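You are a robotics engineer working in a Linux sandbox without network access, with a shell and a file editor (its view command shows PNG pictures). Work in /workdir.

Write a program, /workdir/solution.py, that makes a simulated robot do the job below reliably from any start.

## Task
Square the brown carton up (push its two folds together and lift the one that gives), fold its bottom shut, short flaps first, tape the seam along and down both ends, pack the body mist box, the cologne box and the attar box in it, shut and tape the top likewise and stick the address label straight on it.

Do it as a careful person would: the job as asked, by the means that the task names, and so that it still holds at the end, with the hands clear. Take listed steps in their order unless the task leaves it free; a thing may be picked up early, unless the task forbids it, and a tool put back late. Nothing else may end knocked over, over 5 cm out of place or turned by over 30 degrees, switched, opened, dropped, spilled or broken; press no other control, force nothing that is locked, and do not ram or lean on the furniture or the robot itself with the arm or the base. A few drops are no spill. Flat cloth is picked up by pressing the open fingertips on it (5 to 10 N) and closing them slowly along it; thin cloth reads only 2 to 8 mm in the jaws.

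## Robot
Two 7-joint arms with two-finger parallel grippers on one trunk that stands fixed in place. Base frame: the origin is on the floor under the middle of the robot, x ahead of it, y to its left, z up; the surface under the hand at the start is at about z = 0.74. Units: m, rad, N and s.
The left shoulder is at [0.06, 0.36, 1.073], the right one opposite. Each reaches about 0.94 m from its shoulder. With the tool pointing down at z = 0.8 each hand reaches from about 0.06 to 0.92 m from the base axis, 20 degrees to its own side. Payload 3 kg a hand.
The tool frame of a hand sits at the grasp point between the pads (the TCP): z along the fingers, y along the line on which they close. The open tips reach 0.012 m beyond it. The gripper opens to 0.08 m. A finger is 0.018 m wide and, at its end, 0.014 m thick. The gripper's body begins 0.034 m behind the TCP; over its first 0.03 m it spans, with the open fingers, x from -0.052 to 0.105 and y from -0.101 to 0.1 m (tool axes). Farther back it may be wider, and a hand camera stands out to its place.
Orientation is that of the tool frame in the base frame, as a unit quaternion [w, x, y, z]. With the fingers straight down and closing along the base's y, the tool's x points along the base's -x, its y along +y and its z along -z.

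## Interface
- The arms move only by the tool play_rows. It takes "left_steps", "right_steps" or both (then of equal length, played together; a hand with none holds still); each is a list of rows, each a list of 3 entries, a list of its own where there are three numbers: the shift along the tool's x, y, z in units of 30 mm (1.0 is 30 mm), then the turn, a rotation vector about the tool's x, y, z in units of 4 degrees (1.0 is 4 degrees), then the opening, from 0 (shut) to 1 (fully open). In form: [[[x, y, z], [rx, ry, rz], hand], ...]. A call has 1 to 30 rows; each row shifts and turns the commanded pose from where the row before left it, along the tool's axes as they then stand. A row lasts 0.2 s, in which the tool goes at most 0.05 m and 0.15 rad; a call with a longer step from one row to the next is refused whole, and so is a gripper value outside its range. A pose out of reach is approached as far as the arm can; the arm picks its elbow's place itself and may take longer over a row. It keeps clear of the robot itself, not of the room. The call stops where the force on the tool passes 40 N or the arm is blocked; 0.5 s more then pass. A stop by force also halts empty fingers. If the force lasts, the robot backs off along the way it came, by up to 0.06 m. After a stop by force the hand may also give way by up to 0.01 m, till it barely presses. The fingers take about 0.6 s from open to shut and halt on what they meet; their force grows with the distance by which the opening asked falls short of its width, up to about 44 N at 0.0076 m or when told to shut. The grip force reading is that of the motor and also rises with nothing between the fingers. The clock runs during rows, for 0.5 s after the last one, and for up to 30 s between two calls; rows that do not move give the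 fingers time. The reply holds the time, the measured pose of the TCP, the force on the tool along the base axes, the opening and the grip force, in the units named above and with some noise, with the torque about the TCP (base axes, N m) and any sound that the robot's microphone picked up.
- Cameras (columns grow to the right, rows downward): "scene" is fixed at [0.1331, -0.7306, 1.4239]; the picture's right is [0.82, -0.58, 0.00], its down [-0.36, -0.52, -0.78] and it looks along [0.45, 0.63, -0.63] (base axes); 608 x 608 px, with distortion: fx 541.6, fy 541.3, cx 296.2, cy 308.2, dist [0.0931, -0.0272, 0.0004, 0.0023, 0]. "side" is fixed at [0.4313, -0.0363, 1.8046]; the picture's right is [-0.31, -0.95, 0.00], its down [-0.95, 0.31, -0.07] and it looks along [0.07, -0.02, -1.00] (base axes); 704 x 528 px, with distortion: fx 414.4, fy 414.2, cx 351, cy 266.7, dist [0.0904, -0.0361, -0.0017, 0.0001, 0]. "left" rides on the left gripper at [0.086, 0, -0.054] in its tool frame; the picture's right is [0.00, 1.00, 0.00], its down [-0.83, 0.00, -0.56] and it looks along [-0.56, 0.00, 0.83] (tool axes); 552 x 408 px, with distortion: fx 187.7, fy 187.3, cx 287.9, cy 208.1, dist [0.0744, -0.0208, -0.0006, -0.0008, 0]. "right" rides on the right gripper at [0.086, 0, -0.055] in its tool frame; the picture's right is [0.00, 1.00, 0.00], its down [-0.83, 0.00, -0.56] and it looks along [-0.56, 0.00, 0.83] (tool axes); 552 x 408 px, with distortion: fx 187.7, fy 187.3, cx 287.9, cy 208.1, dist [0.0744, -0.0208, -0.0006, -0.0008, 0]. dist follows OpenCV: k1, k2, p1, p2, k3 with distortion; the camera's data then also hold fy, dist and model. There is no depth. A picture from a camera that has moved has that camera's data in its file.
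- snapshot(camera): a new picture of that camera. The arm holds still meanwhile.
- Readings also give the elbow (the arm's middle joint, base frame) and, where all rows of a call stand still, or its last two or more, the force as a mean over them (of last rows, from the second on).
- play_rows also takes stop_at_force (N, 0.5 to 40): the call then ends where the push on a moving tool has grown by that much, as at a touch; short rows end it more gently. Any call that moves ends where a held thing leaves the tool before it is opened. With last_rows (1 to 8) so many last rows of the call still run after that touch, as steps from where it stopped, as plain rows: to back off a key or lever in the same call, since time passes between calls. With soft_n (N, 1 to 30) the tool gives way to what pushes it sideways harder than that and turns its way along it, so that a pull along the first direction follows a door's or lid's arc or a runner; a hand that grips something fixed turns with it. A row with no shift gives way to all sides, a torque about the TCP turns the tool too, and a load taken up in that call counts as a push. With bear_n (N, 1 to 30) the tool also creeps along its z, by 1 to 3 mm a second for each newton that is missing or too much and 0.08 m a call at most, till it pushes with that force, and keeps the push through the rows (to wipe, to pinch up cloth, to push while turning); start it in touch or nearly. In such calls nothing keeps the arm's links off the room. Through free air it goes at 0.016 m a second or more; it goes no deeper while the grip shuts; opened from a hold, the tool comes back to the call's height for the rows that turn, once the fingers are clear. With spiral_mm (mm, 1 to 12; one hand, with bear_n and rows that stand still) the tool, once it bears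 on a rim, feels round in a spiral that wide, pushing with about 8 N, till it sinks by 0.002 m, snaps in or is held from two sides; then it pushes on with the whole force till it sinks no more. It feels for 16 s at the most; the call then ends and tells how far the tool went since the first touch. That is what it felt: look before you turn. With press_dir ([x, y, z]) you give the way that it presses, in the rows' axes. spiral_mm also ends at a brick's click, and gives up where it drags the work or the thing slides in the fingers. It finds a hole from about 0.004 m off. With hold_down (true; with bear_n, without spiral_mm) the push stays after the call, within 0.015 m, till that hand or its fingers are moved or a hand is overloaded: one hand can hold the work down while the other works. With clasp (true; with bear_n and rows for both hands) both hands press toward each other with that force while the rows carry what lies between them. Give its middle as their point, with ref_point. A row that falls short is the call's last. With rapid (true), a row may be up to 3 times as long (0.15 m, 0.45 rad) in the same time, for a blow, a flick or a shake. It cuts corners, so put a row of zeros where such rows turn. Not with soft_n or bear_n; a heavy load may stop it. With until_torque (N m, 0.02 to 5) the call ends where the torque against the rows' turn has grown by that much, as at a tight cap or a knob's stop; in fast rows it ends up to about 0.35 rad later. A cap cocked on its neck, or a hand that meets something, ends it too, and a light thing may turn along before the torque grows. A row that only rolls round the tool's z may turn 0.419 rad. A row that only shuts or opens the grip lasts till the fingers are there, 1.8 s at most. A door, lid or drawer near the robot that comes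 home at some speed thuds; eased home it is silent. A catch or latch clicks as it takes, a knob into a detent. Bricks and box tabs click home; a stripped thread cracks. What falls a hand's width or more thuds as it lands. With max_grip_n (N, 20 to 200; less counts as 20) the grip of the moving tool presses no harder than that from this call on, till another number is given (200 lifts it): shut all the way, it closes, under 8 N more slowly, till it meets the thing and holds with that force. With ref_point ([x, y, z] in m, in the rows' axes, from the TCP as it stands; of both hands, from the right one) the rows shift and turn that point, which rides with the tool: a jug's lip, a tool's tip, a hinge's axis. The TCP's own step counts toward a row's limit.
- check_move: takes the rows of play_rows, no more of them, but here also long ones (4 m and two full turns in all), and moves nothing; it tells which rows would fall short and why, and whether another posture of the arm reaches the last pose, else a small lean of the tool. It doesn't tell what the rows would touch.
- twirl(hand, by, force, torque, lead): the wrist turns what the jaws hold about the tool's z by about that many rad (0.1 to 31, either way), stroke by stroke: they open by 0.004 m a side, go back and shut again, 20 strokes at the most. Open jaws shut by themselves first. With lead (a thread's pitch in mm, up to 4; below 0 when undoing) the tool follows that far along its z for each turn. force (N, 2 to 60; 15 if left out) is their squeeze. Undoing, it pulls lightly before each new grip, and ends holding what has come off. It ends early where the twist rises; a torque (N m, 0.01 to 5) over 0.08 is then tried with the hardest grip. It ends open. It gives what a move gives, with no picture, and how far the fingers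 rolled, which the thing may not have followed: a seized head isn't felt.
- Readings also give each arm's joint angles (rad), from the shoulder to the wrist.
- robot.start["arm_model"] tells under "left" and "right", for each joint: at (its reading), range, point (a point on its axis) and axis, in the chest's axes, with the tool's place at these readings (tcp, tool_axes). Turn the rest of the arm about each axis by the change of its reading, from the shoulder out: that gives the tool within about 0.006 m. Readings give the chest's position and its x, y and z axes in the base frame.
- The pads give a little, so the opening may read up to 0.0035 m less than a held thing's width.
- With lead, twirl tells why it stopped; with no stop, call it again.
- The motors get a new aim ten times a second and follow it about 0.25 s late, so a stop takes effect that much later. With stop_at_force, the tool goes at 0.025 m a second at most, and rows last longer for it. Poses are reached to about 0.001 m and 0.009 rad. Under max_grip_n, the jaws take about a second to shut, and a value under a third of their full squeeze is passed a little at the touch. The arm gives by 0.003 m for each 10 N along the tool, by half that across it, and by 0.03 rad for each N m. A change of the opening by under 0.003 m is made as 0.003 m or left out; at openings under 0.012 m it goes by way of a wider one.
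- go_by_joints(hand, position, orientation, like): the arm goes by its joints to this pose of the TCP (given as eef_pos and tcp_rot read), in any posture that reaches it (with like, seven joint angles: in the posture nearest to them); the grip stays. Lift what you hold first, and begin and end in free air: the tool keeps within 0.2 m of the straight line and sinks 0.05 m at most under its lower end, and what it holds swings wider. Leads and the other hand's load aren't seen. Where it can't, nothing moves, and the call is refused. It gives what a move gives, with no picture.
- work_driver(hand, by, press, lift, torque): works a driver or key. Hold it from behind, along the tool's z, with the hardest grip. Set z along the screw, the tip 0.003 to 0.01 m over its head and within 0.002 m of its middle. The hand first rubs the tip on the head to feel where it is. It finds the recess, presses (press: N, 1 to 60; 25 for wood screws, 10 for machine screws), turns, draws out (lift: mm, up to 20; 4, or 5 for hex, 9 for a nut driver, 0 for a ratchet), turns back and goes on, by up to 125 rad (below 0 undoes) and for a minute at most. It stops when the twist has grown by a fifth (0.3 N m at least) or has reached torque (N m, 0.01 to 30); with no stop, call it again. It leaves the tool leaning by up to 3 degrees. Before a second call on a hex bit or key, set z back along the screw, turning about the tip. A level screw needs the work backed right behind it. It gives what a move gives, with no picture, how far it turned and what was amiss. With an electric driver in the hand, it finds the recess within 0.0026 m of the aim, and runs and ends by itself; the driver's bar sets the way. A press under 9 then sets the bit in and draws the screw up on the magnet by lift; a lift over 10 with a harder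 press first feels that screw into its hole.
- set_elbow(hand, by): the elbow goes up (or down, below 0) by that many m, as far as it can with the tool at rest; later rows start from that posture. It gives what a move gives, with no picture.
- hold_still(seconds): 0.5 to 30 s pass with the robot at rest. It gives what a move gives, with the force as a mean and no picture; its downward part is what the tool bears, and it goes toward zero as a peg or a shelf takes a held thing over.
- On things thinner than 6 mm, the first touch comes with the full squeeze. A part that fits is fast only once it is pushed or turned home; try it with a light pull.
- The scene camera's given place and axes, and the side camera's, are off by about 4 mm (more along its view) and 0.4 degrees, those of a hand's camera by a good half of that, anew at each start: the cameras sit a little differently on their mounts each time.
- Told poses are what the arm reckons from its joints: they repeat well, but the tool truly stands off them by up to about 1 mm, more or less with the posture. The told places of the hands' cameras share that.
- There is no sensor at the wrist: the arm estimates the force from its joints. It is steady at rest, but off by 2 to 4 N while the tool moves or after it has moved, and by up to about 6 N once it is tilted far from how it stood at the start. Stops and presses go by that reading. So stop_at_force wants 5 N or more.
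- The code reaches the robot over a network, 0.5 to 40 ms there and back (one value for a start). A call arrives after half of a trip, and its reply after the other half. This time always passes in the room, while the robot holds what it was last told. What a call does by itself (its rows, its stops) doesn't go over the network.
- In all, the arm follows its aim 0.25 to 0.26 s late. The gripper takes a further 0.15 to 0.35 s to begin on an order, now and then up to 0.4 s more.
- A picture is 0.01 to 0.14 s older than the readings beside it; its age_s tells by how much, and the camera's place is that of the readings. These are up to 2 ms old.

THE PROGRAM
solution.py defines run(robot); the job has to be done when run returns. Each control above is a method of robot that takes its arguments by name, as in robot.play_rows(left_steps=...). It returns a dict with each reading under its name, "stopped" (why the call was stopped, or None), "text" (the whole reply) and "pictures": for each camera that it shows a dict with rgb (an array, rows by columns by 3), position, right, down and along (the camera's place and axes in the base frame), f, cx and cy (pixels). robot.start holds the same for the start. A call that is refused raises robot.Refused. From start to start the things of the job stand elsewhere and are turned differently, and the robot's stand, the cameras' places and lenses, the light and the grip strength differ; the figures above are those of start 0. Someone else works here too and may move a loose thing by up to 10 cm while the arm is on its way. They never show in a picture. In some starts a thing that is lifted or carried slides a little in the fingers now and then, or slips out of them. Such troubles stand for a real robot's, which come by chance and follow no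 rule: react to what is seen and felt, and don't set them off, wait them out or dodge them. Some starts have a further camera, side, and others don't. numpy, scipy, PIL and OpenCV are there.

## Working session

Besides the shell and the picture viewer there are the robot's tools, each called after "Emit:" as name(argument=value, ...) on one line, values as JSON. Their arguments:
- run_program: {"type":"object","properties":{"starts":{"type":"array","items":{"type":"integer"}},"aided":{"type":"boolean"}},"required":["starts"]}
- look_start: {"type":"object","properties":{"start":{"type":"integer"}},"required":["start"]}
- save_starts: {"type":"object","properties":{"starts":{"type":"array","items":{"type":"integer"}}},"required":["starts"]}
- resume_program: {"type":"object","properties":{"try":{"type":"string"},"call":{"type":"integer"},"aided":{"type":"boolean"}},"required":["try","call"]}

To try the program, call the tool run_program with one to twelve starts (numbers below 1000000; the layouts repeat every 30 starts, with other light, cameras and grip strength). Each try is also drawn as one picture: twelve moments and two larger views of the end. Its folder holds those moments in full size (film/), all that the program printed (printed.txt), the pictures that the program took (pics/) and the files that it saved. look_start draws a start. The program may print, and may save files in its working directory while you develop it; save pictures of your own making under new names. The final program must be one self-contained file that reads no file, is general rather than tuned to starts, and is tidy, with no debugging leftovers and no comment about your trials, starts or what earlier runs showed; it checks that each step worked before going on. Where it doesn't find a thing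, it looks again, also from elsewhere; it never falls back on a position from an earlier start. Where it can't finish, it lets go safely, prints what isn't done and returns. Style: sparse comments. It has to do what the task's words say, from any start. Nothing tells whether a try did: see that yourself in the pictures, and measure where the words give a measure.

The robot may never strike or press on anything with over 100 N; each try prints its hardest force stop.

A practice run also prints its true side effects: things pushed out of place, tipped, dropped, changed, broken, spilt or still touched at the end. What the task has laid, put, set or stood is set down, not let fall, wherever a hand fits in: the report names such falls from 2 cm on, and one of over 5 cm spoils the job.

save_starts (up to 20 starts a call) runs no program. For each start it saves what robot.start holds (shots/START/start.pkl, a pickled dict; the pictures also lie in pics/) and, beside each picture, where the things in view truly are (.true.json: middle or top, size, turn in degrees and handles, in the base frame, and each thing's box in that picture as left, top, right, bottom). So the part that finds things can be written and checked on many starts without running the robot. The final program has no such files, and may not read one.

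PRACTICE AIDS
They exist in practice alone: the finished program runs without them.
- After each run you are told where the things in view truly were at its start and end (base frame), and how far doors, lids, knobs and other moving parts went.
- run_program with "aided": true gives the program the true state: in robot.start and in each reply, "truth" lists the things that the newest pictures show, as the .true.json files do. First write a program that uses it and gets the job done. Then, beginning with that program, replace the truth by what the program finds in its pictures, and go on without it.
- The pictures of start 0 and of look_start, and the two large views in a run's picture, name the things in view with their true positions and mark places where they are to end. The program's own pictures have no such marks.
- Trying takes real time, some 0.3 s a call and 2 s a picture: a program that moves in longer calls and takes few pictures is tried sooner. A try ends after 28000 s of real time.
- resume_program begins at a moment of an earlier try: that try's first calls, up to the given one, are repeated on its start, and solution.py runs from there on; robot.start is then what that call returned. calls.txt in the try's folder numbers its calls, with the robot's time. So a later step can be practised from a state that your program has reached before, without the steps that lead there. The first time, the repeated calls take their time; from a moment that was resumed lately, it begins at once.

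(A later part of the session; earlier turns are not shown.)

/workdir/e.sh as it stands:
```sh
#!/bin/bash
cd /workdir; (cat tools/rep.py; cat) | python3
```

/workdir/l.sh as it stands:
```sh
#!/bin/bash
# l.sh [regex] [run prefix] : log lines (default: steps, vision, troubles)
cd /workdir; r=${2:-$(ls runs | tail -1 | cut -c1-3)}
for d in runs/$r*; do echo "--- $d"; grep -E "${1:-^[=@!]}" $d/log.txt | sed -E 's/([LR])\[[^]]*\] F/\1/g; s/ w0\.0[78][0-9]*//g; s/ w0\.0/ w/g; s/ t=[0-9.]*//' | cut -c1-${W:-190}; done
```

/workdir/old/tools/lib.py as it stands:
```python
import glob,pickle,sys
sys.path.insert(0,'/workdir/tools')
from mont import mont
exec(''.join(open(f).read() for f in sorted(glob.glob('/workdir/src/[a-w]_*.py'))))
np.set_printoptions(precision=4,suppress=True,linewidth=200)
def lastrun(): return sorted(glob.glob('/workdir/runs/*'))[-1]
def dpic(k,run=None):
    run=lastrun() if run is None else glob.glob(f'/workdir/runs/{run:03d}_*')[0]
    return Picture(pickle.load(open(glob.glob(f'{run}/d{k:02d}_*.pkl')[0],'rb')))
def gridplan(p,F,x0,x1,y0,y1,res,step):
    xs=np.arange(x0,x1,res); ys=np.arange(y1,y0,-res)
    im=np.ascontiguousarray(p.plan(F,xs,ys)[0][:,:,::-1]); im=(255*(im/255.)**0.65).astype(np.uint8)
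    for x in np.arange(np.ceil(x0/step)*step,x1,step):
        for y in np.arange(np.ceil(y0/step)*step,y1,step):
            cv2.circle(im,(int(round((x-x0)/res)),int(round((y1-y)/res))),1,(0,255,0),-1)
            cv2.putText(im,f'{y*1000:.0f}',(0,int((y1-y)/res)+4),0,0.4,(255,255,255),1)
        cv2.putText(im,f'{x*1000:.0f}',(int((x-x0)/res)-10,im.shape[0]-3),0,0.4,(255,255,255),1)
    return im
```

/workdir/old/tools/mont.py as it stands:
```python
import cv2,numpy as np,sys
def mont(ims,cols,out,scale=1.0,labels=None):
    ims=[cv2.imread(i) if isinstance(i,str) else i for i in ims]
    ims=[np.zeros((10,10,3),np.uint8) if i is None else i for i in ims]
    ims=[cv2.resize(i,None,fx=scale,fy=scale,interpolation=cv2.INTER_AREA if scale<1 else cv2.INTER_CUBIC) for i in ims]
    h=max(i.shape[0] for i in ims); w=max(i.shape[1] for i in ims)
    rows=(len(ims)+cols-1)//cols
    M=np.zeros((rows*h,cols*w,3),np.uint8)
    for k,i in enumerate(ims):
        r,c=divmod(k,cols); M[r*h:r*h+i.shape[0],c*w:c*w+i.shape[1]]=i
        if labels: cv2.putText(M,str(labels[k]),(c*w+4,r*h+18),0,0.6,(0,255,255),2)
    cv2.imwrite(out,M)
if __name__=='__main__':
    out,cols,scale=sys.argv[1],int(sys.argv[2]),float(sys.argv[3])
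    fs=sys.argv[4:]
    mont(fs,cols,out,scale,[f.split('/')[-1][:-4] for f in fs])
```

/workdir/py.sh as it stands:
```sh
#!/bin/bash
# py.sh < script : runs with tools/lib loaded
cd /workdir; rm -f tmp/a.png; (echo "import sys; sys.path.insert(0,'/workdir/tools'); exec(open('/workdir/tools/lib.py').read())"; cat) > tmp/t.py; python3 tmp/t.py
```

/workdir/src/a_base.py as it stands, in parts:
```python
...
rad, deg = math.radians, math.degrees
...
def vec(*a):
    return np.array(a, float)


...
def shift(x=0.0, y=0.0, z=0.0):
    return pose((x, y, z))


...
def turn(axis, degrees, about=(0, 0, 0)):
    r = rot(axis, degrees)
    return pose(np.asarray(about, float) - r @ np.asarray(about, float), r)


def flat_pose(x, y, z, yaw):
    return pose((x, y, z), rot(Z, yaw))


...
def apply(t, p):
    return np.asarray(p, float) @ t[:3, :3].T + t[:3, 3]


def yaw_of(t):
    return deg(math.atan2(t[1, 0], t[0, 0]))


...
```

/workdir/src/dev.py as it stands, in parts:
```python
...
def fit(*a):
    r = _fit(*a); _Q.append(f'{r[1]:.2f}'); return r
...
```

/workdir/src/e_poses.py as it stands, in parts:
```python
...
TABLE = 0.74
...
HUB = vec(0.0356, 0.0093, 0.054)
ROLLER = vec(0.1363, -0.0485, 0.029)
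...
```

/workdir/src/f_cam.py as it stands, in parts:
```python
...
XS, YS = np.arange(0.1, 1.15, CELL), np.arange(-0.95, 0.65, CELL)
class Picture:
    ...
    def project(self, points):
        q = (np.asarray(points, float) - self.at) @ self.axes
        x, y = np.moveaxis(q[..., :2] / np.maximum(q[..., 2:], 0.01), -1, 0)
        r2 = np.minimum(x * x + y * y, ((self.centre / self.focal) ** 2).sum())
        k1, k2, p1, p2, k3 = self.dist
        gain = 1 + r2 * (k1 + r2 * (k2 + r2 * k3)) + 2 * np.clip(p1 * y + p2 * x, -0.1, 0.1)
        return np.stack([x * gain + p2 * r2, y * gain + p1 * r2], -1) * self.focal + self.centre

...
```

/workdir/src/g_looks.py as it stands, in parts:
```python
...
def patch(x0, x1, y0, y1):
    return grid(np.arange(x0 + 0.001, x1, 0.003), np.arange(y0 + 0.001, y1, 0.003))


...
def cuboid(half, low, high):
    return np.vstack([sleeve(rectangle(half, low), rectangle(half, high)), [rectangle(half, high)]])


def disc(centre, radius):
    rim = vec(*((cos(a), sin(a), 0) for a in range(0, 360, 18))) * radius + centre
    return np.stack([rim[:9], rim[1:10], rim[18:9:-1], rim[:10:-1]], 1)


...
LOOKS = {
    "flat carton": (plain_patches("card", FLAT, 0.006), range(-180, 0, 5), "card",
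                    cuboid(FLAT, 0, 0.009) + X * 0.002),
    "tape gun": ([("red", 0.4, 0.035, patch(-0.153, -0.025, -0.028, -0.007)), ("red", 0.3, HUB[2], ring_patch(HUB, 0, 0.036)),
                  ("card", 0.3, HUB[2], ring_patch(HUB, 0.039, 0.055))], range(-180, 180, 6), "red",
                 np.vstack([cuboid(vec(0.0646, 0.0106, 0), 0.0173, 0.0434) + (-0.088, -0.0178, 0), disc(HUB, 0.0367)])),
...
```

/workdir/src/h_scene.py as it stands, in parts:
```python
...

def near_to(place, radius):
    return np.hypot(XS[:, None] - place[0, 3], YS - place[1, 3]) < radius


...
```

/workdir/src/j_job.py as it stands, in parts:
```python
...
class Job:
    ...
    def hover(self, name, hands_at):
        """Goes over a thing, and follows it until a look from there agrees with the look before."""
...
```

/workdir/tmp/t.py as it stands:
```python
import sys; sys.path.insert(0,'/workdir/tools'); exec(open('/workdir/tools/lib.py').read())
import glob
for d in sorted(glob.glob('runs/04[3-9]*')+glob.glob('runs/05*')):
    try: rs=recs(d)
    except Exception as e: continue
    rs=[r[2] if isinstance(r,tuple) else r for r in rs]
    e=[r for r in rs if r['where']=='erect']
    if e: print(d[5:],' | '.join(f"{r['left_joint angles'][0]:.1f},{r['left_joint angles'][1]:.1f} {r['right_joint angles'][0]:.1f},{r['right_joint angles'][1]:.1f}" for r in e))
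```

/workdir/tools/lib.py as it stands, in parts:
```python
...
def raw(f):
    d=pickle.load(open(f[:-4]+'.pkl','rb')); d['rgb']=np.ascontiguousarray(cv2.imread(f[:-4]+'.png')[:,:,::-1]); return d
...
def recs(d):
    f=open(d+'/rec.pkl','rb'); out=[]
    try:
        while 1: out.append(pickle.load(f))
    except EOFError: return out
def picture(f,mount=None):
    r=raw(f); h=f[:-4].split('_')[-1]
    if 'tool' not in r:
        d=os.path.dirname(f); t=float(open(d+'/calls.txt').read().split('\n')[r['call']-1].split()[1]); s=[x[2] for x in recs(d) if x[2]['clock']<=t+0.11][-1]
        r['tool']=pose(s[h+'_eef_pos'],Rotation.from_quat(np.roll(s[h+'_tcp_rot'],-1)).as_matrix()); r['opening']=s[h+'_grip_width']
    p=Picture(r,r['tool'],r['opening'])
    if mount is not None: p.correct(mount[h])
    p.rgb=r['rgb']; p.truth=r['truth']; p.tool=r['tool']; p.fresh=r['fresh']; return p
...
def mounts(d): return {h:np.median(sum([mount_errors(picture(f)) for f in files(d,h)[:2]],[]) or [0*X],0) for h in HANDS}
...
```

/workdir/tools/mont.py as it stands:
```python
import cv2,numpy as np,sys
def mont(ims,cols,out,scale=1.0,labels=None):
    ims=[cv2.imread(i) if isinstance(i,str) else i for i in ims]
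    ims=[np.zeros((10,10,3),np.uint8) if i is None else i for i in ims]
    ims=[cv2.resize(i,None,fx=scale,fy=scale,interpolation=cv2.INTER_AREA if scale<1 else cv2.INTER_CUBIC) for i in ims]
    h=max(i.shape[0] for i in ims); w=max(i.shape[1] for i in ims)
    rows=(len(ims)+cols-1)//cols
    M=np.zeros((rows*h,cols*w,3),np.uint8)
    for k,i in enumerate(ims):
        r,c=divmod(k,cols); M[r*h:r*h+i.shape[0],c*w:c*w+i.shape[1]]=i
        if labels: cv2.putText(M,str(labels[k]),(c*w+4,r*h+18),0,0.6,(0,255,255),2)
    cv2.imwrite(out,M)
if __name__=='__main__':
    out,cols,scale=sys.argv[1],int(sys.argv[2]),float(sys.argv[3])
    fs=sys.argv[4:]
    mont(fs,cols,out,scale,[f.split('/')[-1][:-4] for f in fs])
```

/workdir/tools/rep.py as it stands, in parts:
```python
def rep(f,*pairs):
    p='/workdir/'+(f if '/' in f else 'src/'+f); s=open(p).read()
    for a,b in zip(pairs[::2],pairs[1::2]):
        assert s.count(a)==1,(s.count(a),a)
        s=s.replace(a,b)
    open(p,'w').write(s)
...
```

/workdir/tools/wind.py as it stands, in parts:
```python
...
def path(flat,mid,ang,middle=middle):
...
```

```bash
cd /workdir && cat v.sh; W=200 ./l.sh '^!|== done|@is_taped|@see tape'
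```

```text
#!/bin/bash
# v.sh cols scale [glob] : montage of latest run's debug pictures
cd /workdir; d=$(ls -d runs/* | tail -1); echo $d; rm -f tmp/a.png; python3 tools/mont.py tmp/a.png $1 $2 $(ls $d/${3:-d*}.png)
--- runs/054_start5
@see tape gun s0.89 0.91 (0.508,-0.434,4) err 1,0,-0.1
!#471 tape.shut R[2,-1,1] w heard: thud stopped in row 9 (right hand): the held thing left the tool; the commanded pose is now the measured one 
!FAILED stopped in row 9 (right hand): the held thing left the tool; the comma shut tape reach rise
@see tape gun s0.30 NOT SEEN
@see tape gun s0.34 NOT SEEN
@see tape gun s0.30 NOT SEEN
!FAILED not found: tape gun park find_lost survey
@see tape gun s0.34 NOT SEEN
@see tape gun s0.36 NOT SEEN
@see tape gun s0.32 NOT SEEN
!FAILED not found: tape gun park find_lost survey
@see tape gun s0.36 NOT SEEN
@see tape gun s0.38 NOT SEEN
@see tape gun s0.33 NOT SEEN
!FAILED not found: tape gun park find_lost survey
@see tape gun s0.32 NOT SEEN
@see tape gun s0.36 NOT SEEN
@see tape gun s0.32 NOT SEEN
!FAILED not found: tape gun park find_lost survey
!FAILED not found: tape gun shut settle make_room park find_lost survey
!STOP 10 KeyError(Failed('not found: tape gun'))
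```

```bash
cd /workdir && grep -o 'gun=[^ ]*' runs/054_start5/log.txt | tail -2; ls runs/054_start5/*.png | head -12 | xargs -n1 basename | tr '\n' ' '; cat src/g_looks.py
```

```text
gun=[389,-471,767]y80t176
gun=[387,-471,767]y79t175
d001_measure_carton.settle_left.png d002_measure_carton.settle_right.png d003_measure_carton.settle_left.png d004_measure_carton.settle_right.png d005_measure_carton.shut_right.png d006_measure_carton.shut_right.png d007_hover.take_right.png d008_still_there.g_right.png d009_fail_scene.png d010_measure_carton.settle_left.png d011_measure_carton.settle_right.png d012_survey.find_lost_left.png 

# ---------------------------------------------------------------- how the things look

def patch(x0, x1, y0, y1):
    return grid(np.arange(x0 + 0.001, x1, 0.003), np.arange(y0 + 0.001, y1, 0.003))


def frame_patch(half, width):
    points = patch(-half[0] - width, half[0] + width, -half[1] - width, half[1] + width)
    return points[(np.abs(points) > half[:2]).any(1)]


def ring_patch(centre, inner, outer):
    points = patch(-outer, outer, -outer, outer)
    radius = np.linalg.norm(points, axis=1)
    return points[(inner <= radius) & (radius < outer)] + centre[:2]


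def plain_patches(colour, half, *heights):
    return [(colour, sign / len(heights), height, points) for height in heights
            for sign, points in ((1, patch(-half[0], half[0], -half[1], half[1])), (-1, frame_patch(half, 0.015)))]


def sleeve(foot, top):
    return np.stack([foot, np.roll(foot, -1, 0), np.roll(top, -1, 0), top], 1)


def cuboid(half, low, high):
    return np.vstack([sleeve(rectangle(half, low), rectangle(half, high)), [rectangle(half, high)]])


def disc(centre, radius):
    rim = vec(*((cos(a), sin(a), 0) for a in range(0, 360, 18))) * radius + centre
    return np.stack([rim[:9], rim[1:10], rim[18:9:-1], rim[:10:-1]], 1)


def lying(faces):
    return lambda x, y, yaw: apply(flat_pose(x, y, TABLE, yaw), faces)


def standing(rim):
    """The walls and the four upper flaps of the carton, whose end walls may be skewed."""
    def shape(x, y, yaw, skew, *flaps):
        faces = list(sleeve(rectangle(OUTER, TABLE - rim), rectangle(OUTER, CARD / 2)))
        for out, angle in zip(SIDES, flaps):
            along = np.cross(Z, out) * (INNER - 0.003)
            faces.append([on_flap(out, angle, r, CARD / 2) + along * s for r, s in ((0, -1), (0, 1), (FLAP, 1), (FLAP, -1))])
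        return apply(flat_pose(x, y, rim, yaw), np.array(faces) @ vec(X, (-sin(skew), cos(skew), 0), Z))
    return shape


PADS = np.vstack([cuboid(vec(0.0078, 0.0052, 0), -0.0051, 0.011) + (-0.0005, y, 0) for y in (-0.045, 0.045)])
BOXES = {"body mist box": "crimson", "cologne box": "yellow", "attar box": "navy"}
# For each thing: the patches and yaws to search for, and the colour and faces of its outline.
LOOKS = {
    "flat carton": (plain_patches("card", FLAT, 0.006), range(-180, 0, 5), "card",
                    cuboid(FLAT, 0, 0.009) + X * 0.002),
    "tape gun": ([("red", 0.4, 0.035, patch(-0.153, -0.025, -0.028, -0.007)), ("red", 0.3, HUB[2], ring_patch(HUB, 0, 0.036)),
                  ("card", 0.3, HUB[2], ring_patch(HUB, 0.039, 0.055))], range(-180, 180, 6), "red",
                 np.vstack([cuboid(vec(0.0646, 0.0106, 0), 0.0173, 0.0434) + (-0.088, -0.0178, 0), disc(HUB, 0.0367)])),
    "label": ([("white", 0.5, FEEDER, patch(-0.038, 0.038, -0.04, 0.04)),
               ("dark", 0.5, FEEDER, np.vstack([patch(-0.06, 0.06, 0.043, 0.1), patch(-0.06, -0.042, -0.01, 0.043),
                                               patch(0.042, 0.06, -0.01, 0.043)]))],
              range(-270, 90, 6), "white", rectangle(LABEL, FEEDER)[None]),
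    "leaflet": ([("white", 0.4, 0.008, patch(-0.21, 0.21, -0.093, -0.086)), ("table", 0.3, 0, patch(-0.21, 0.21, -0.11, -0.1)),
                 ("white", 0.3, 0.06, patch(-0.21, 0.21, -0.06, -0.045))], range(-130, -50, 3), "white",
                vec(((-0.21, -0.0965, 0), (0.21, -0.0965, 0), (0.21, 0.0965, 0.265), (-0.21, 0.0965, 0.265)))),
    **{name: (plain_patches(colour, BOX, 0, 0.036), range(-90, 90, 9), colour, cuboid(BOX, 0, 0.036))
       for name, colour in BOXES.items()}}
# The room that each thing takes: blocks, given by their middle and half size.
BULK = {"flat carton": [(shift(z=0.005), FLAT + 0.005)],
        "tape gun": [(shift(-0.088, -0.0175, 0.022), (0.066, 0.012, 0.022)), (shift(0.036, 0.003, 0.029), (0.052, 0.06, 0.029)),
                     (shift(0.115, -0.03, 0.029), (0.04, 0.033, 0.029))],
        "feeder": [(shift(0, 0.043, FEEDER / 2), (0.06, 0.059, FEEDER / 2)), (shift(z=FEEDER), LABEL + 0.002)],
        "leaflet": [(shift(0, 0.016, 0.121) @ turn(X, -36), (0.21, 0.02, 0.17))],
        **{name: [(shift(z=BOX[2]), BOX)] for name in BOXES}}
ARM_BASES = [(shift(0.06, y, 0.9), (0.07, 0.07, 0.25)) for y in (-0.36, 0.36)]
```

```bash
cd /workdir && cat src/f_cam.py
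```

```text
# ---------------------------------------------------------------- pictures

CAMERA_IN_TOOL = pose((0.086, 0, -0.054), axes((-0.562, 0, 0.827), Y))
TABLE_TINT = vec(-0.19, -0.18)
CELL = 0.005
XS, YS = np.arange(0.1, 1.15, CELL), np.arange(-0.95, 0.65, CELL)


class Picture:
    """A hand camera's picture, sorted into the colours of the things."""

    def __init__(self, data, tool, opening):
        self.tool, self.opening = tool, opening
        self.at = np.array(data["position"], float)
        self.axes = np.column_stack([data["right"], data["down"], data["along"]]).astype(float)
        self.focal, self.centre = vec(data["f"], data.get("fy", data["f"])), vec(data["cx"], data["cy"])
        self.dist = np.asarray(data.get("dist", np.zeros(5)), float)
        fingers = grid([0.008], np.outer((-1, 1), opening / 2 + vec(0.005, 0.008)).flat, np.linspace(-0.02, 0.006, 9))
        masks = colours(data["rgb"], self.project(apply(tool, fingers)))
        self.masks = {name: cv2.GaussianBlur(np.float32(mask), (0, 0), 0.8) for name, mask in masks.items()}
        self.planes = np.moveaxis(np.float32(data["rgb"]), 2, 0)
        self.clear = np.ones(data["rgb"].shape[:2], np.float32)

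    def correct(self, mount_error):
        """Puts the camera where it truly is and blanks out the gripper."""
        self.at += self.tool[:3, :3] @ mount_error
        finger = np.vstack([grid([-0.011, 0.011], [-0.002, 0.018], [0.014]), grid([-0.016, 0.016], [0, 0.035], [-0.036])])
        body = grid([-0.02, 0.02], np.linspace(-0.1, 0.1, 9), [-0.031, -0.06])
        finger += Y * self.opening / 2
        for part in finger, finger * (1, -1, 1), body:
            cv2.fillConvexPoly(self.clear, cv2.convexHull(np.int32(self.project(apply(self.tool, part)))), 0)
        return self

    def project(self, points):
        q = (np.asarray(points, float) - self.at) @ self.axes
        x, y = np.moveaxis(q[..., :2] / np.maximum(q[..., 2:], 0.01), -1, 0)
        r2 = np.minimum(x * x + y * y, ((self.centre / self.focal) ** 2).sum())
        k1, k2, p1, p2, k3 = self.dist
        gain = 1 + r2 * (k1 + r2 * (k2 + r2 * k3)) + 2 * np.clip(p1 * y + p2 * x, -0.1, 0.1)
        return np.stack([x * gain + p2 * r2, y * gain + p1 * r2], -1) * self.focal + self.centre

    def shows(self, colour, points):
        """For each point, how much it has the colour and whether it is in view."""
        pixels = self.project(points)
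        clear = pick(self.clear, pixels)
        return pick(self.masks[colour], pixels) * clear, clear

    def warmth(self, points):
        red, _, blue = (pick(cv2.GaussianBlur(plane, (0, 0), 1.5), self.project(points)) for plane in self.planes)
        return np.log((red + 2) / (blue + 2))


def pick(image, pixels):
    return ndimage.map_coordinates(image, [pixels[..., 1], pixels[..., 0]], order=1)


def colours(rgb, fingers):
    """The cast is taken from the pixels of the grey fingers, then more exactly from the table."""
    logs = np.log(cv2.GaussianBlur(np.float32(rgb), (0, 0), 0.8) + 2)
    tint = logs[..., :2] - logs[..., 1:]
    tint -= [np.median(pick(tint[..., k], fingers)) - 0.01 for k in (0, 1)]
    light = logs[..., 1] - math.log(120)
    for radius in 0.12, 0.07, 0.05:
        table = np.linalg.norm(tint - TABLE_TINT, axis=2) < radius
        if table.mean() > 0.02:
            tint -= np.median(tint[table], 0) - TABLE_TINT
            light -= np.median(light[table])
    hue, strength = np.degrees(np.arctan2(tint[..., 1], tint[..., 0])), np.linalg.norm(tint, axis=2)
    from_table = np.linalg.norm(tint - TABLE_TINT, axis=2)

    def like(low, high, least):
        return (low < hue) & (hue < high) & (strength > least)

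    def filled(mask):
        return cv2.morphologyEx(np.uint8(mask), cv2.MORPH_CLOSE, np.ones((5, 5)))

    def glossy(mask, sheen=False):
        core = ndimage.binary_opening(mask | sheen, iterations=2)
        return ndimage.binary_dilation(core, iterations=10, mask=filled(mask | glints | shade))

    printed = cv2.morphologyEx(light, cv2.MORPH_TOPHAT, np.ones((7, 7))) > 0.12
    glints = (from_table > 0.1) & (printed | (strength < 0.25) & (light > 0))
    shade = (from_table > 0.16) & (strength < 0.25) & (light < -0.6)
    grey = strength < 0.15
    return {"table": from_table < 0.085, "card": like(42, 73, 0.24), "tape": like(48, 73, 0.6), "red": like(-8, 25, 0.5),
            "crimson": glossy(like(-35, 22, 0.25)), "yellow": glossy(like(74, 110, 0.2)),
            "navy": glossy(like(-150, -85, 0.18) & (from_table > 0.11), like(-118, -60, 0.06) & glints),
            "white": filled(grey & (light > 0)), "dark": grey & (light < -0.05), "black": grey & (light < -0.3)}


def viewing(eye, target, fingers):
    """The tool pose whose camera looks from eye at target, with the fingers on the given side."""
    along = unit(np.subtract(target, eye))
    return pose(eye, axes(along, np.cross(fingers, along))) @ inv(CAMERA_IN_TOOL)


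def share(pictures, colour, points):
    """For each point, the share of the pictures that show the colour there."""
    has, clear = np.sum([p.shows(colour, points) for p in pictures], 0)
    return has / np.maximum(clear, 1)


def plan_view(pictures, colour, height, xs=XS, ys=YS):
    return share(pictures, colour, np.stack(np.broadcast_arrays(xs[:, None], ys, TABLE + height), -1))


def spot(pictures, patches, yaws, allowed):
    """Searches the allowed cells for patches of (colour, weight, height, points). Returns x, y, yaw and the score."""
    if not allowed.any():
        return np.zeros(3), 0.0
    cells = math.ceil(max(np.linalg.norm(p[3], axis=1).max() for p in patches) / CELL)
    window = tuple(slice(max(0, k.min() - cells), k.max() + cells + 1) for k in np.nonzero(allowed))
    xs, ys = XS[window[0]], YS[window[1]]
    views = {key: plan_view(pictures, *key, xs, ys) for key in {(colour, height) for colour, _, height, _ in patches}}
    bins = (np.arange(-cells, cells + 2) - 0.5) * CELL
    best = -9, 0, 0, 0
    for yaw in yaws:
        score = np.where(allowed[window], 0, -9.0)
        for colour, weight, height, points in patches:
            kernel = np.histogram2d(*(rot(Z, yaw)[:2, :2] @ points.T), bins)[0] * weight / len(points)
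            score += cv2.filter2D(views[colour, height], -1, kernel, borderType=cv2.BORDER_CONSTANT)
        i, j = np.unravel_index(score.argmax(), score.shape)
        best = max(best, (score[i, j], xs[i], ys[j], yaw))
    return vec(*best[1:]), best[0]


def rims(faces):
    along = np.linspace(0.04, 0.96, 14)[:, None]
    return faces[:, :, None] * (1 - along) + np.roll(faces, -1, 1)[:, :, None] * along


def outline_errors(picture, colour, faces, variants, reach):
    """Along the outline of some quadrangles: how far out the colour ends, whether it does, and how variants move it."""
    pixels = picture.project(rims(faces))
    tangents = np.gradient(pixels, axis=2)
    normals = tangents[..., ::-1] * (1, -1) / (np.linalg.norm(tangents, axis=-1, keepdims=True) + 1e-9)
    normals *= np.sign(((pixels - pixels.mean((1, 2), keepdims=True)) * normals).sum((2, 3), keepdims=True))
    outside = picture.clear.copy()
    for face, corners in zip(pixels, picture.project(faces)):
        cv2.fillPoly(outside, [np.int32(np.concatenate([corners[:, None], face], 1).reshape(-1, 2).round())], 0)
    use = (pick(outside, pixels + 2 * normals) > 0.7) & (pick(outside, pixels + 4 * normals) > 0.9)
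    use &= (pick(picture.clear, pixels - 4 * normals) > 0.9) & (np.linalg.norm(tangents, axis=-1) > 0.4)
    steps = np.arange(-reach - 3, reach + 3.1, 0.5)
    across = pixels[use][:, None] + normals[use][:, None] * steps[:, None]
    fall = -ndimage.gaussian_filter1d(pick(picture.masks[colour], across), 2.5, order=1, mode="nearest")
    rows, at = np.arange(len(fall)), (fall * (1 - 0.5 * np.abs(steps) / reach))[:, 5:-5].argmax(1) + 5
    change = ndimage.gaussian_filter1d([pick(plane, across) for plane in picture.planes], 1.5, order=1, mode="nearest")
    contrast, errors = np.maximum(0, (change * change[:, rows, at, None]).sum(0)) ** 2 + 1e-9, steps[at]
    for _ in range(2):
        weights = contrast * np.exp(-0.5 * ((steps - errors[:, None]) / 1.8) ** 2)
        errors = weights @ steps / weights.sum(1)
    found = (fall[rows, at] > 0.06) & (pick(picture.clear, pixels[use] + normals[use] * (errors[:, None] + 2)) > 0.9)
    moves = [((picture.project(rims(v)) - pixels) * normals).sum(-1)[use] for v in variants]
    return np.column_stack([errors, found, *moves])


def fit(sightings, guess, spread):
    """Fits outlines, each given as (picture, colour, shape(*values)). Returns the values and the share that fits."""
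    guess, spread = np.asarray(guess, float), np.asarray(spread, float)
    change, quality = np.zeros(len(guess) + 1), 0.0
    for reach in 18, 10, 5, 3:
        values = guess + change[:-1] * spread
        rows = [outline_errors(picture, colour, shape(*values), [shape(*(values + d)) for d in np.diag(spread / 20)], reach)
                for picture, colour, shape in sightings]
        if sum(map(len, rows)) < 30:
            return guess, 0.0
        rows = np.vstack(rows)
        slopes = np.column_stack([rows[:, 2:] * 20, np.full(len(rows), 0.5)])
        wanted, left = rows[:, 0] + slopes @ change, rows[:, 0]
        for width in reach * np.geomspace(0.8, 0.3, 5):
            weighted = slopes.T * rows[:, 1] / (1 + (left / width) ** 2) ** 2
            change = np.linalg.solve(weighted @ slopes + 2 * np.eye(len(change)), weighted @ wanted)
            left = wanted - slopes @ change
        quality = np.mean(rows[:, 1] * (np.abs(left) < 1.6))
    return guess + change[:-1] * spread, quality


def mount_errors(picture):
    """How far the camera is off its told place on the tool, if the pads of the open fingers show it well."""
    error, quality = fit([(picture, "black", lambda *e: apply(picture.tool, PADS - e))], (0, 0, 0), (0.003, 0.003, 0.003))
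    return [error] if quality > 0.5 else []
```

```bash
cd /workdir && ./py.sh <<'E'
import glob,collections
S=collections.defaultdict(list)
for d in sorted(glob.glob('runs/04[3-9]*')+glob.glob('runs/05*')):
    try: rs=recs(d)
    except Exception as e: continue
    rs=[r[2] if isinstance(r,tuple) else r for r in rs]; s=''; held=None
    for r in rs:
        if r['where'].startswith('take.'):
            h=R if 'tape' in r['where'] else L
            if r[h+'_grip_width']<0.056 and held is None: held=h; s+='G' if h==R else 'b'
        if held and 'left the tool' in (r['stopped'] or ''): s+='!'; held=None
        if held and r[held+'_grip_width']>0.058: held=None
    if s: S[int(d.split('start')[1])].append(s)
print('; '.join(f'{k}:'+','.join(v) for k,v in sorted(S.items())))
E
./v.sh 2 0.7 'd0{09,13}*' 2>/dev/null; python3 tools/mont.py tmp/a.png 2 0.8 runs/054_start5/d009*.png runs/054_start5/d013*.png
```

```text
0:bbbG!Gbb!bb!bG; 1:bbbGGGG,bbbGbbbG; 2:bbbGbbbG; 3:bbbGGGG,GG,G,bbbGGbbbG; 4:bbb!; 5:bb!bbG,b!b!bbbGbbbG!,b!b!bb!bGbbbG!,G!; 7:bbb,bbb,bbb,bbbG,bbbG,bbbGbbbG; 9:bbbGGGG,bbbGGG,bbbGbbbG; 14:bbb,bbbGGGG; 17:bbbGbbbG; 19:bbbG; 20:bb,bb!bb; 21:bbb; 22:bbb!,bbb!; 23:bbbGbbbG,bbb,bbbGbbbG,G,G; 24:bbbGbb!,bbbbbbbbbbb!bbbbbbbbbbbbbb,bbbGbbbG; 25:bb; 27:bbbGbb,bbbGbbbG; 28:bbb,bbb,bbbGbbbGGGG; 29:bbb
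runs/054_start5
```

View /workdir/tmp/a.png

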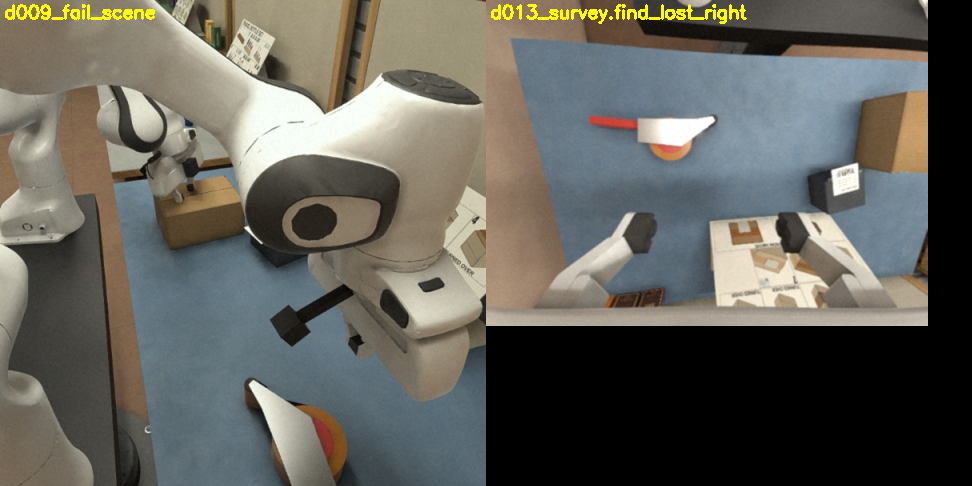

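```bash
cd /workdir && grep -E 'left the tool|@see tape' runs/052_start5/log.txt | cut -c1-90 | tail -n +3 | head -8; grep -o 'gun=[^ ]*' runs/052_start5/log.txt | tail -1; ls runs/052_start5/*find_lost*.png | xargs -n1 basename | cut -c1-4 | tr '\n' ' '; ./py.sh <<'E'
import glob
ims=[]
for d,ks in (('runs/052_start5',None),('runs/054_start5',None)):
    fs=sorted(glob.glob(d+'/d*find_lost*.png'))[-8:]
    for f in [fs[1],fs[4],fs[5]]:
        p=picture(f[:-4]+'.pkl',mounts(d)) if os.path.exists(f[:-4]+'.pkl') else None
        t=raw(f[:-4]+'.pkl')['truth']['red tape gun']; c=p.project(t['centre']).astype(int)
        im=cv2.copyMakeBorder(cv2.imread(f),100,100,100,100,0)[c[1]+10:c[1]+190,c[0]+10:c[0]+190]
        ims.append(cv2.resize(im,(320,320),interpolation=cv2.INTER_CUBIC))
    print(t)
cv2.imwrite('tmp/a.png',np.vstack([np.hstack(ims[:3]),np.hstack(ims[3:])]))
E
```

```text
!FAILED stopped in row 2 (left hand): the held thing left the tool; the comman park put ca
!#48 carry.put t=98.0 L[0.3674,0.3311,0.8395] F[0,2,0] w0.0492 stopped in row 2 (left hand
!FAILED stopped in row 2 (left hand): the held thing left the tool; the comman park put ca
@see tape gun s0.89 0.90 (0.508,-0.434,4) err 1,-0,0.0
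@see tape gun s0.91 0.92 (0.507,-0.435,4) err 0,-0,0.1
!#457 tape.shut t=867.3 R[0.5324,-0.2763,1.0798] F[4,3,2] w0.0 heard: thud stopped in row 
!FAILED stopped in row 6 (right hand): the held thing left the tool; the comma shut tape r
@see tape gun s0.56 NOT SEEN
gun=[621,-87,796]y-113t24
d011 d012 d013 d014 d018 d019 d020 d021 d089 d090 d091 d092 d093 d094 d095 d096 {'name': 'red tape gun', 'centre': [0.621, -0.087, 0.796], 'size': [0.307, 0.125, 0.058], 'yaw': -113.0, 'tilt': 24, 'foot_top_z': [0.708, 0.883], 'handles': [[0.64, 0.001, 0.827]]}
{'name': 'red tape gun', 'centre': [0.396, -0.47, 0.767], 'size': [0.307, 0.125, 0.058], 'yaw': 80.0, 'tilt': 176, 'foot_top_z': [0.728, 0.807], 'handles': [[0.363, -0.559, 0.761]]}
```

View /workdir/tmp/a.png

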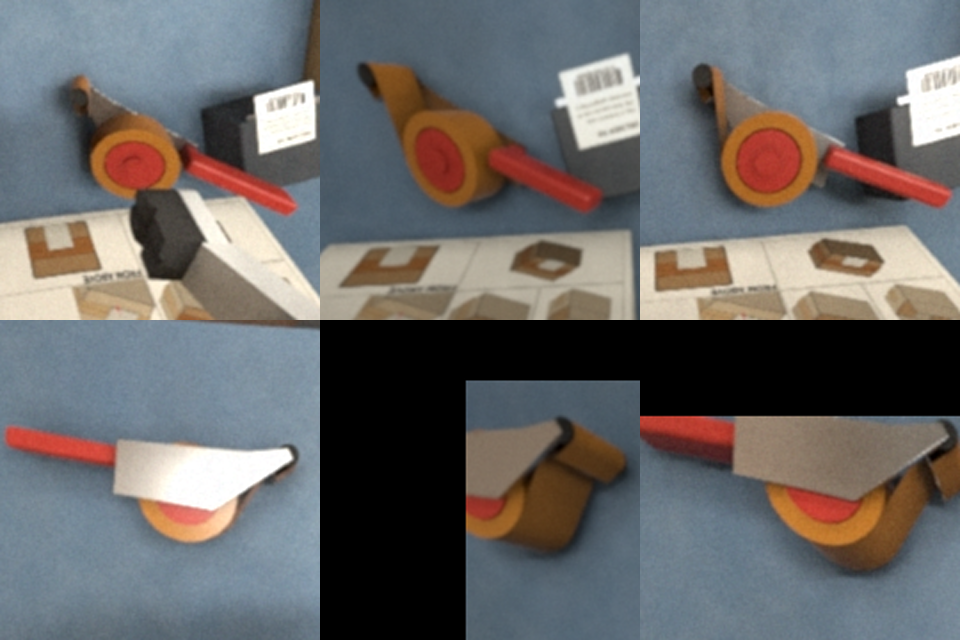

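```bash
cd /workdir && ./e.sh <<'E'
rep('g_looks.py','''BOXES = {"body''','''HANDLE = cuboid(vec(0.0646, 0.0106, 0), 0.0173, 0.0434) + (-0.088, -0.0178, 0)
UPTURNED_GUN = [("red", 0.45, 0.03, patch(-0.153, -0.03, 0.007, 0.028)), ("table", -0.5, 0.055, patch(-0.02, 0.09, -0.005, 0.035)),
                ("table", 0.2, 0.02, patch(-0.15, -0.05, -0.035, -0.02)), ("card", 0.35, 0.05, patch(0.015, 0.055, -0.061, -0.048))]
BOXES = {"body''',
'''                 np.vstack([cuboid(vec(0.0646, 0.0106, 0), 0.0173, 0.0434) + (-0.088, -0.0178, 0), disc(HUB, 0.0367)])),''',
'''                 np.vstack([HANDLE, disc(HUB, 0.0367)])),''')
rep('h_scene.py','''def near_to(place''','''def fallen_gun(pictures, allowed):
    """The gun's pose on either of its faces, flat or propped up on something, and how well that fits."""
    patches, yaws, colour, faces = LOOKS["tape gun"]
    finds = [(*spot(pictures, [(c, weight, height + rise, points) for c, weight, height, points in looks], yaws, allowed), rise, roll)
             for looks, roll in ((patches, 0), (UPTURNED_GUN, 180)) for rise in (0, 0.02, 0.04)]
    guess, score, rise, roll = max(finds, key=lambda find: find[1])
    faces = HANDLE if roll else faces

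    def place(x, y, yaw, z, pitch, roll):
        return flat_pose(x, y, TABLE + ROLLER[2] + z, yaw) @ turn(Y, pitch) @ turn(X, roll) @ shift(z=-ROLLER[2])

    values, quality = max((fit([(p, colour, lambda *v: apply(place(*v), faces)) for p in pictures], (*guess, rise, pitch, roll),
                               (0.01, 0.01, 10, 0.01, 5, 0.5 if roll else 5)) for pitch in (0, 15, -15)), key=lambda result: result[1])
    return place(*values), quality * (score > 0.45)


def near_to(place''')
E
./py.sh <<'E'
import glob,time
_s=spot
def spot(*a):
    r=_s(*a); Q.append(round(r[1],2)); return r
def show(d,fs):
    global Q; Q=[]
    ps=[picture(f[:-4]+'.pkl',mounts(d)) for f in fs]; t=raw(fs[-1][:-4]+'.pkl')['truth']['red tape gun']; t0=time.time()
    P,q=fallen_gun(ps,(XS[:,None]>0.23)&(YS<0.5)&(XS[:,None]<0.95))
    print(len(fs),*Q,f'q{q:.2f}',((apply(P,Z*.029)-t['centre'])*1000).round(),'handle',((apply(P,(-0.09,-0.0175,.029))-t['handles'][0])*1000).round(),round(yaw_of(P)-t['yaw']),round(deg(math.acos(P[2,2]))),t['tilt'],f'{time.time()-t0:.0f}s')
for d in 'runs/052_start5','runs/054_start5':
    fs=sorted(glob.glob(d+'/d*find_lost*.png'))[-8:]
    for sel in fs[:4],fs[:6],fs,[fs[1]],[fs[5]]: show(d,sel)
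for d in 'runs/053_start5','runs/053_start9':
    show(d,sorted(glob.glob(d+'/d*.png'))[:4]); show(d,sorted(glob.glob(d+'/d*hover.take_right.png'))[:1])
E
```

```text
4 0.56 0.63 0.58 0.59 0.59 0.55 q0.81 [-1. -1.  1.] handle [-2. -4. -1.] 0 22 24 13s
6 0.64 0.69 0.62 0.56 0.57 0.56 q0.91 [ 1. -1. -1.] handle [-2. -4. -2.] 1 23 24 14s
8 0.64 0.69 0.63 0.57 0.56 0.56 q0.89 [ 1. -1. -1.] handle [-1. -4. -1.] 1 23 24 15s
1 0.74 0.74 0.73 0.68 0.69 0.69 q0.76 [-12.  -7.  14.] handle [-8. -9.  6.] -3 14 24 11s
1 0.91 0.9 0.85 0.68 0.68 0.66 q0.93 [ 1. -4.  1.] handle [-1. -7. -0.] 0 19 24 11s
4 0.33 0.3 0.3 0.82 0.65 0.55 q0.67 [ -3. -28.  45.] handle [ -3. -13.   7.] -1 151 176 12s
6 0.36 0.31 0.31 0.82 0.7 0.55 q0.58 [ -3. -28.  50.] handle [ -3. -12.  11.] -2 150 176 13s
8 0.32 0.3 0.31 0.76 0.64 0.55 q0.51 [  4. -27.  54.] handle [ 3. -7. 11.] -3 147 175 15s
1 0.3 0.3 0.3 0.83 0.8 0.73 q0.98 [ -7. -38.  10.] handle [ -7. -26. -22.] -1 155 176 11s
1 0.39 0.35 0.35 0.85 0.85 0.8 q0.84 [-17. -44.  23.] handle [-20. -30. -10.] -4 154 176 11s
4 0.77 0.51 0.37 0.74 0.55 0.55 q0.86 [1. 0. 0.] handle [5. 1. 0.] 0 1 0 11s
1 0.89 0.73 0.53 0.73 0.62 0.55 q0.92 [ 1. -0.  1.] handle [4. 0. 4.] 0 2 0 10s
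4 0.94 0.79 0.61 0.8 0.77 0.66 q0.98 [-0. -1. -6.] handle [ 3.  2. -3.] 0 3 0 13s
1 0.91 0.71 0.52 0.72 0.6 0.6 q0.93 [-1. -0.  0.] handle [3. 1. 4.] 0 2 0 11s
```

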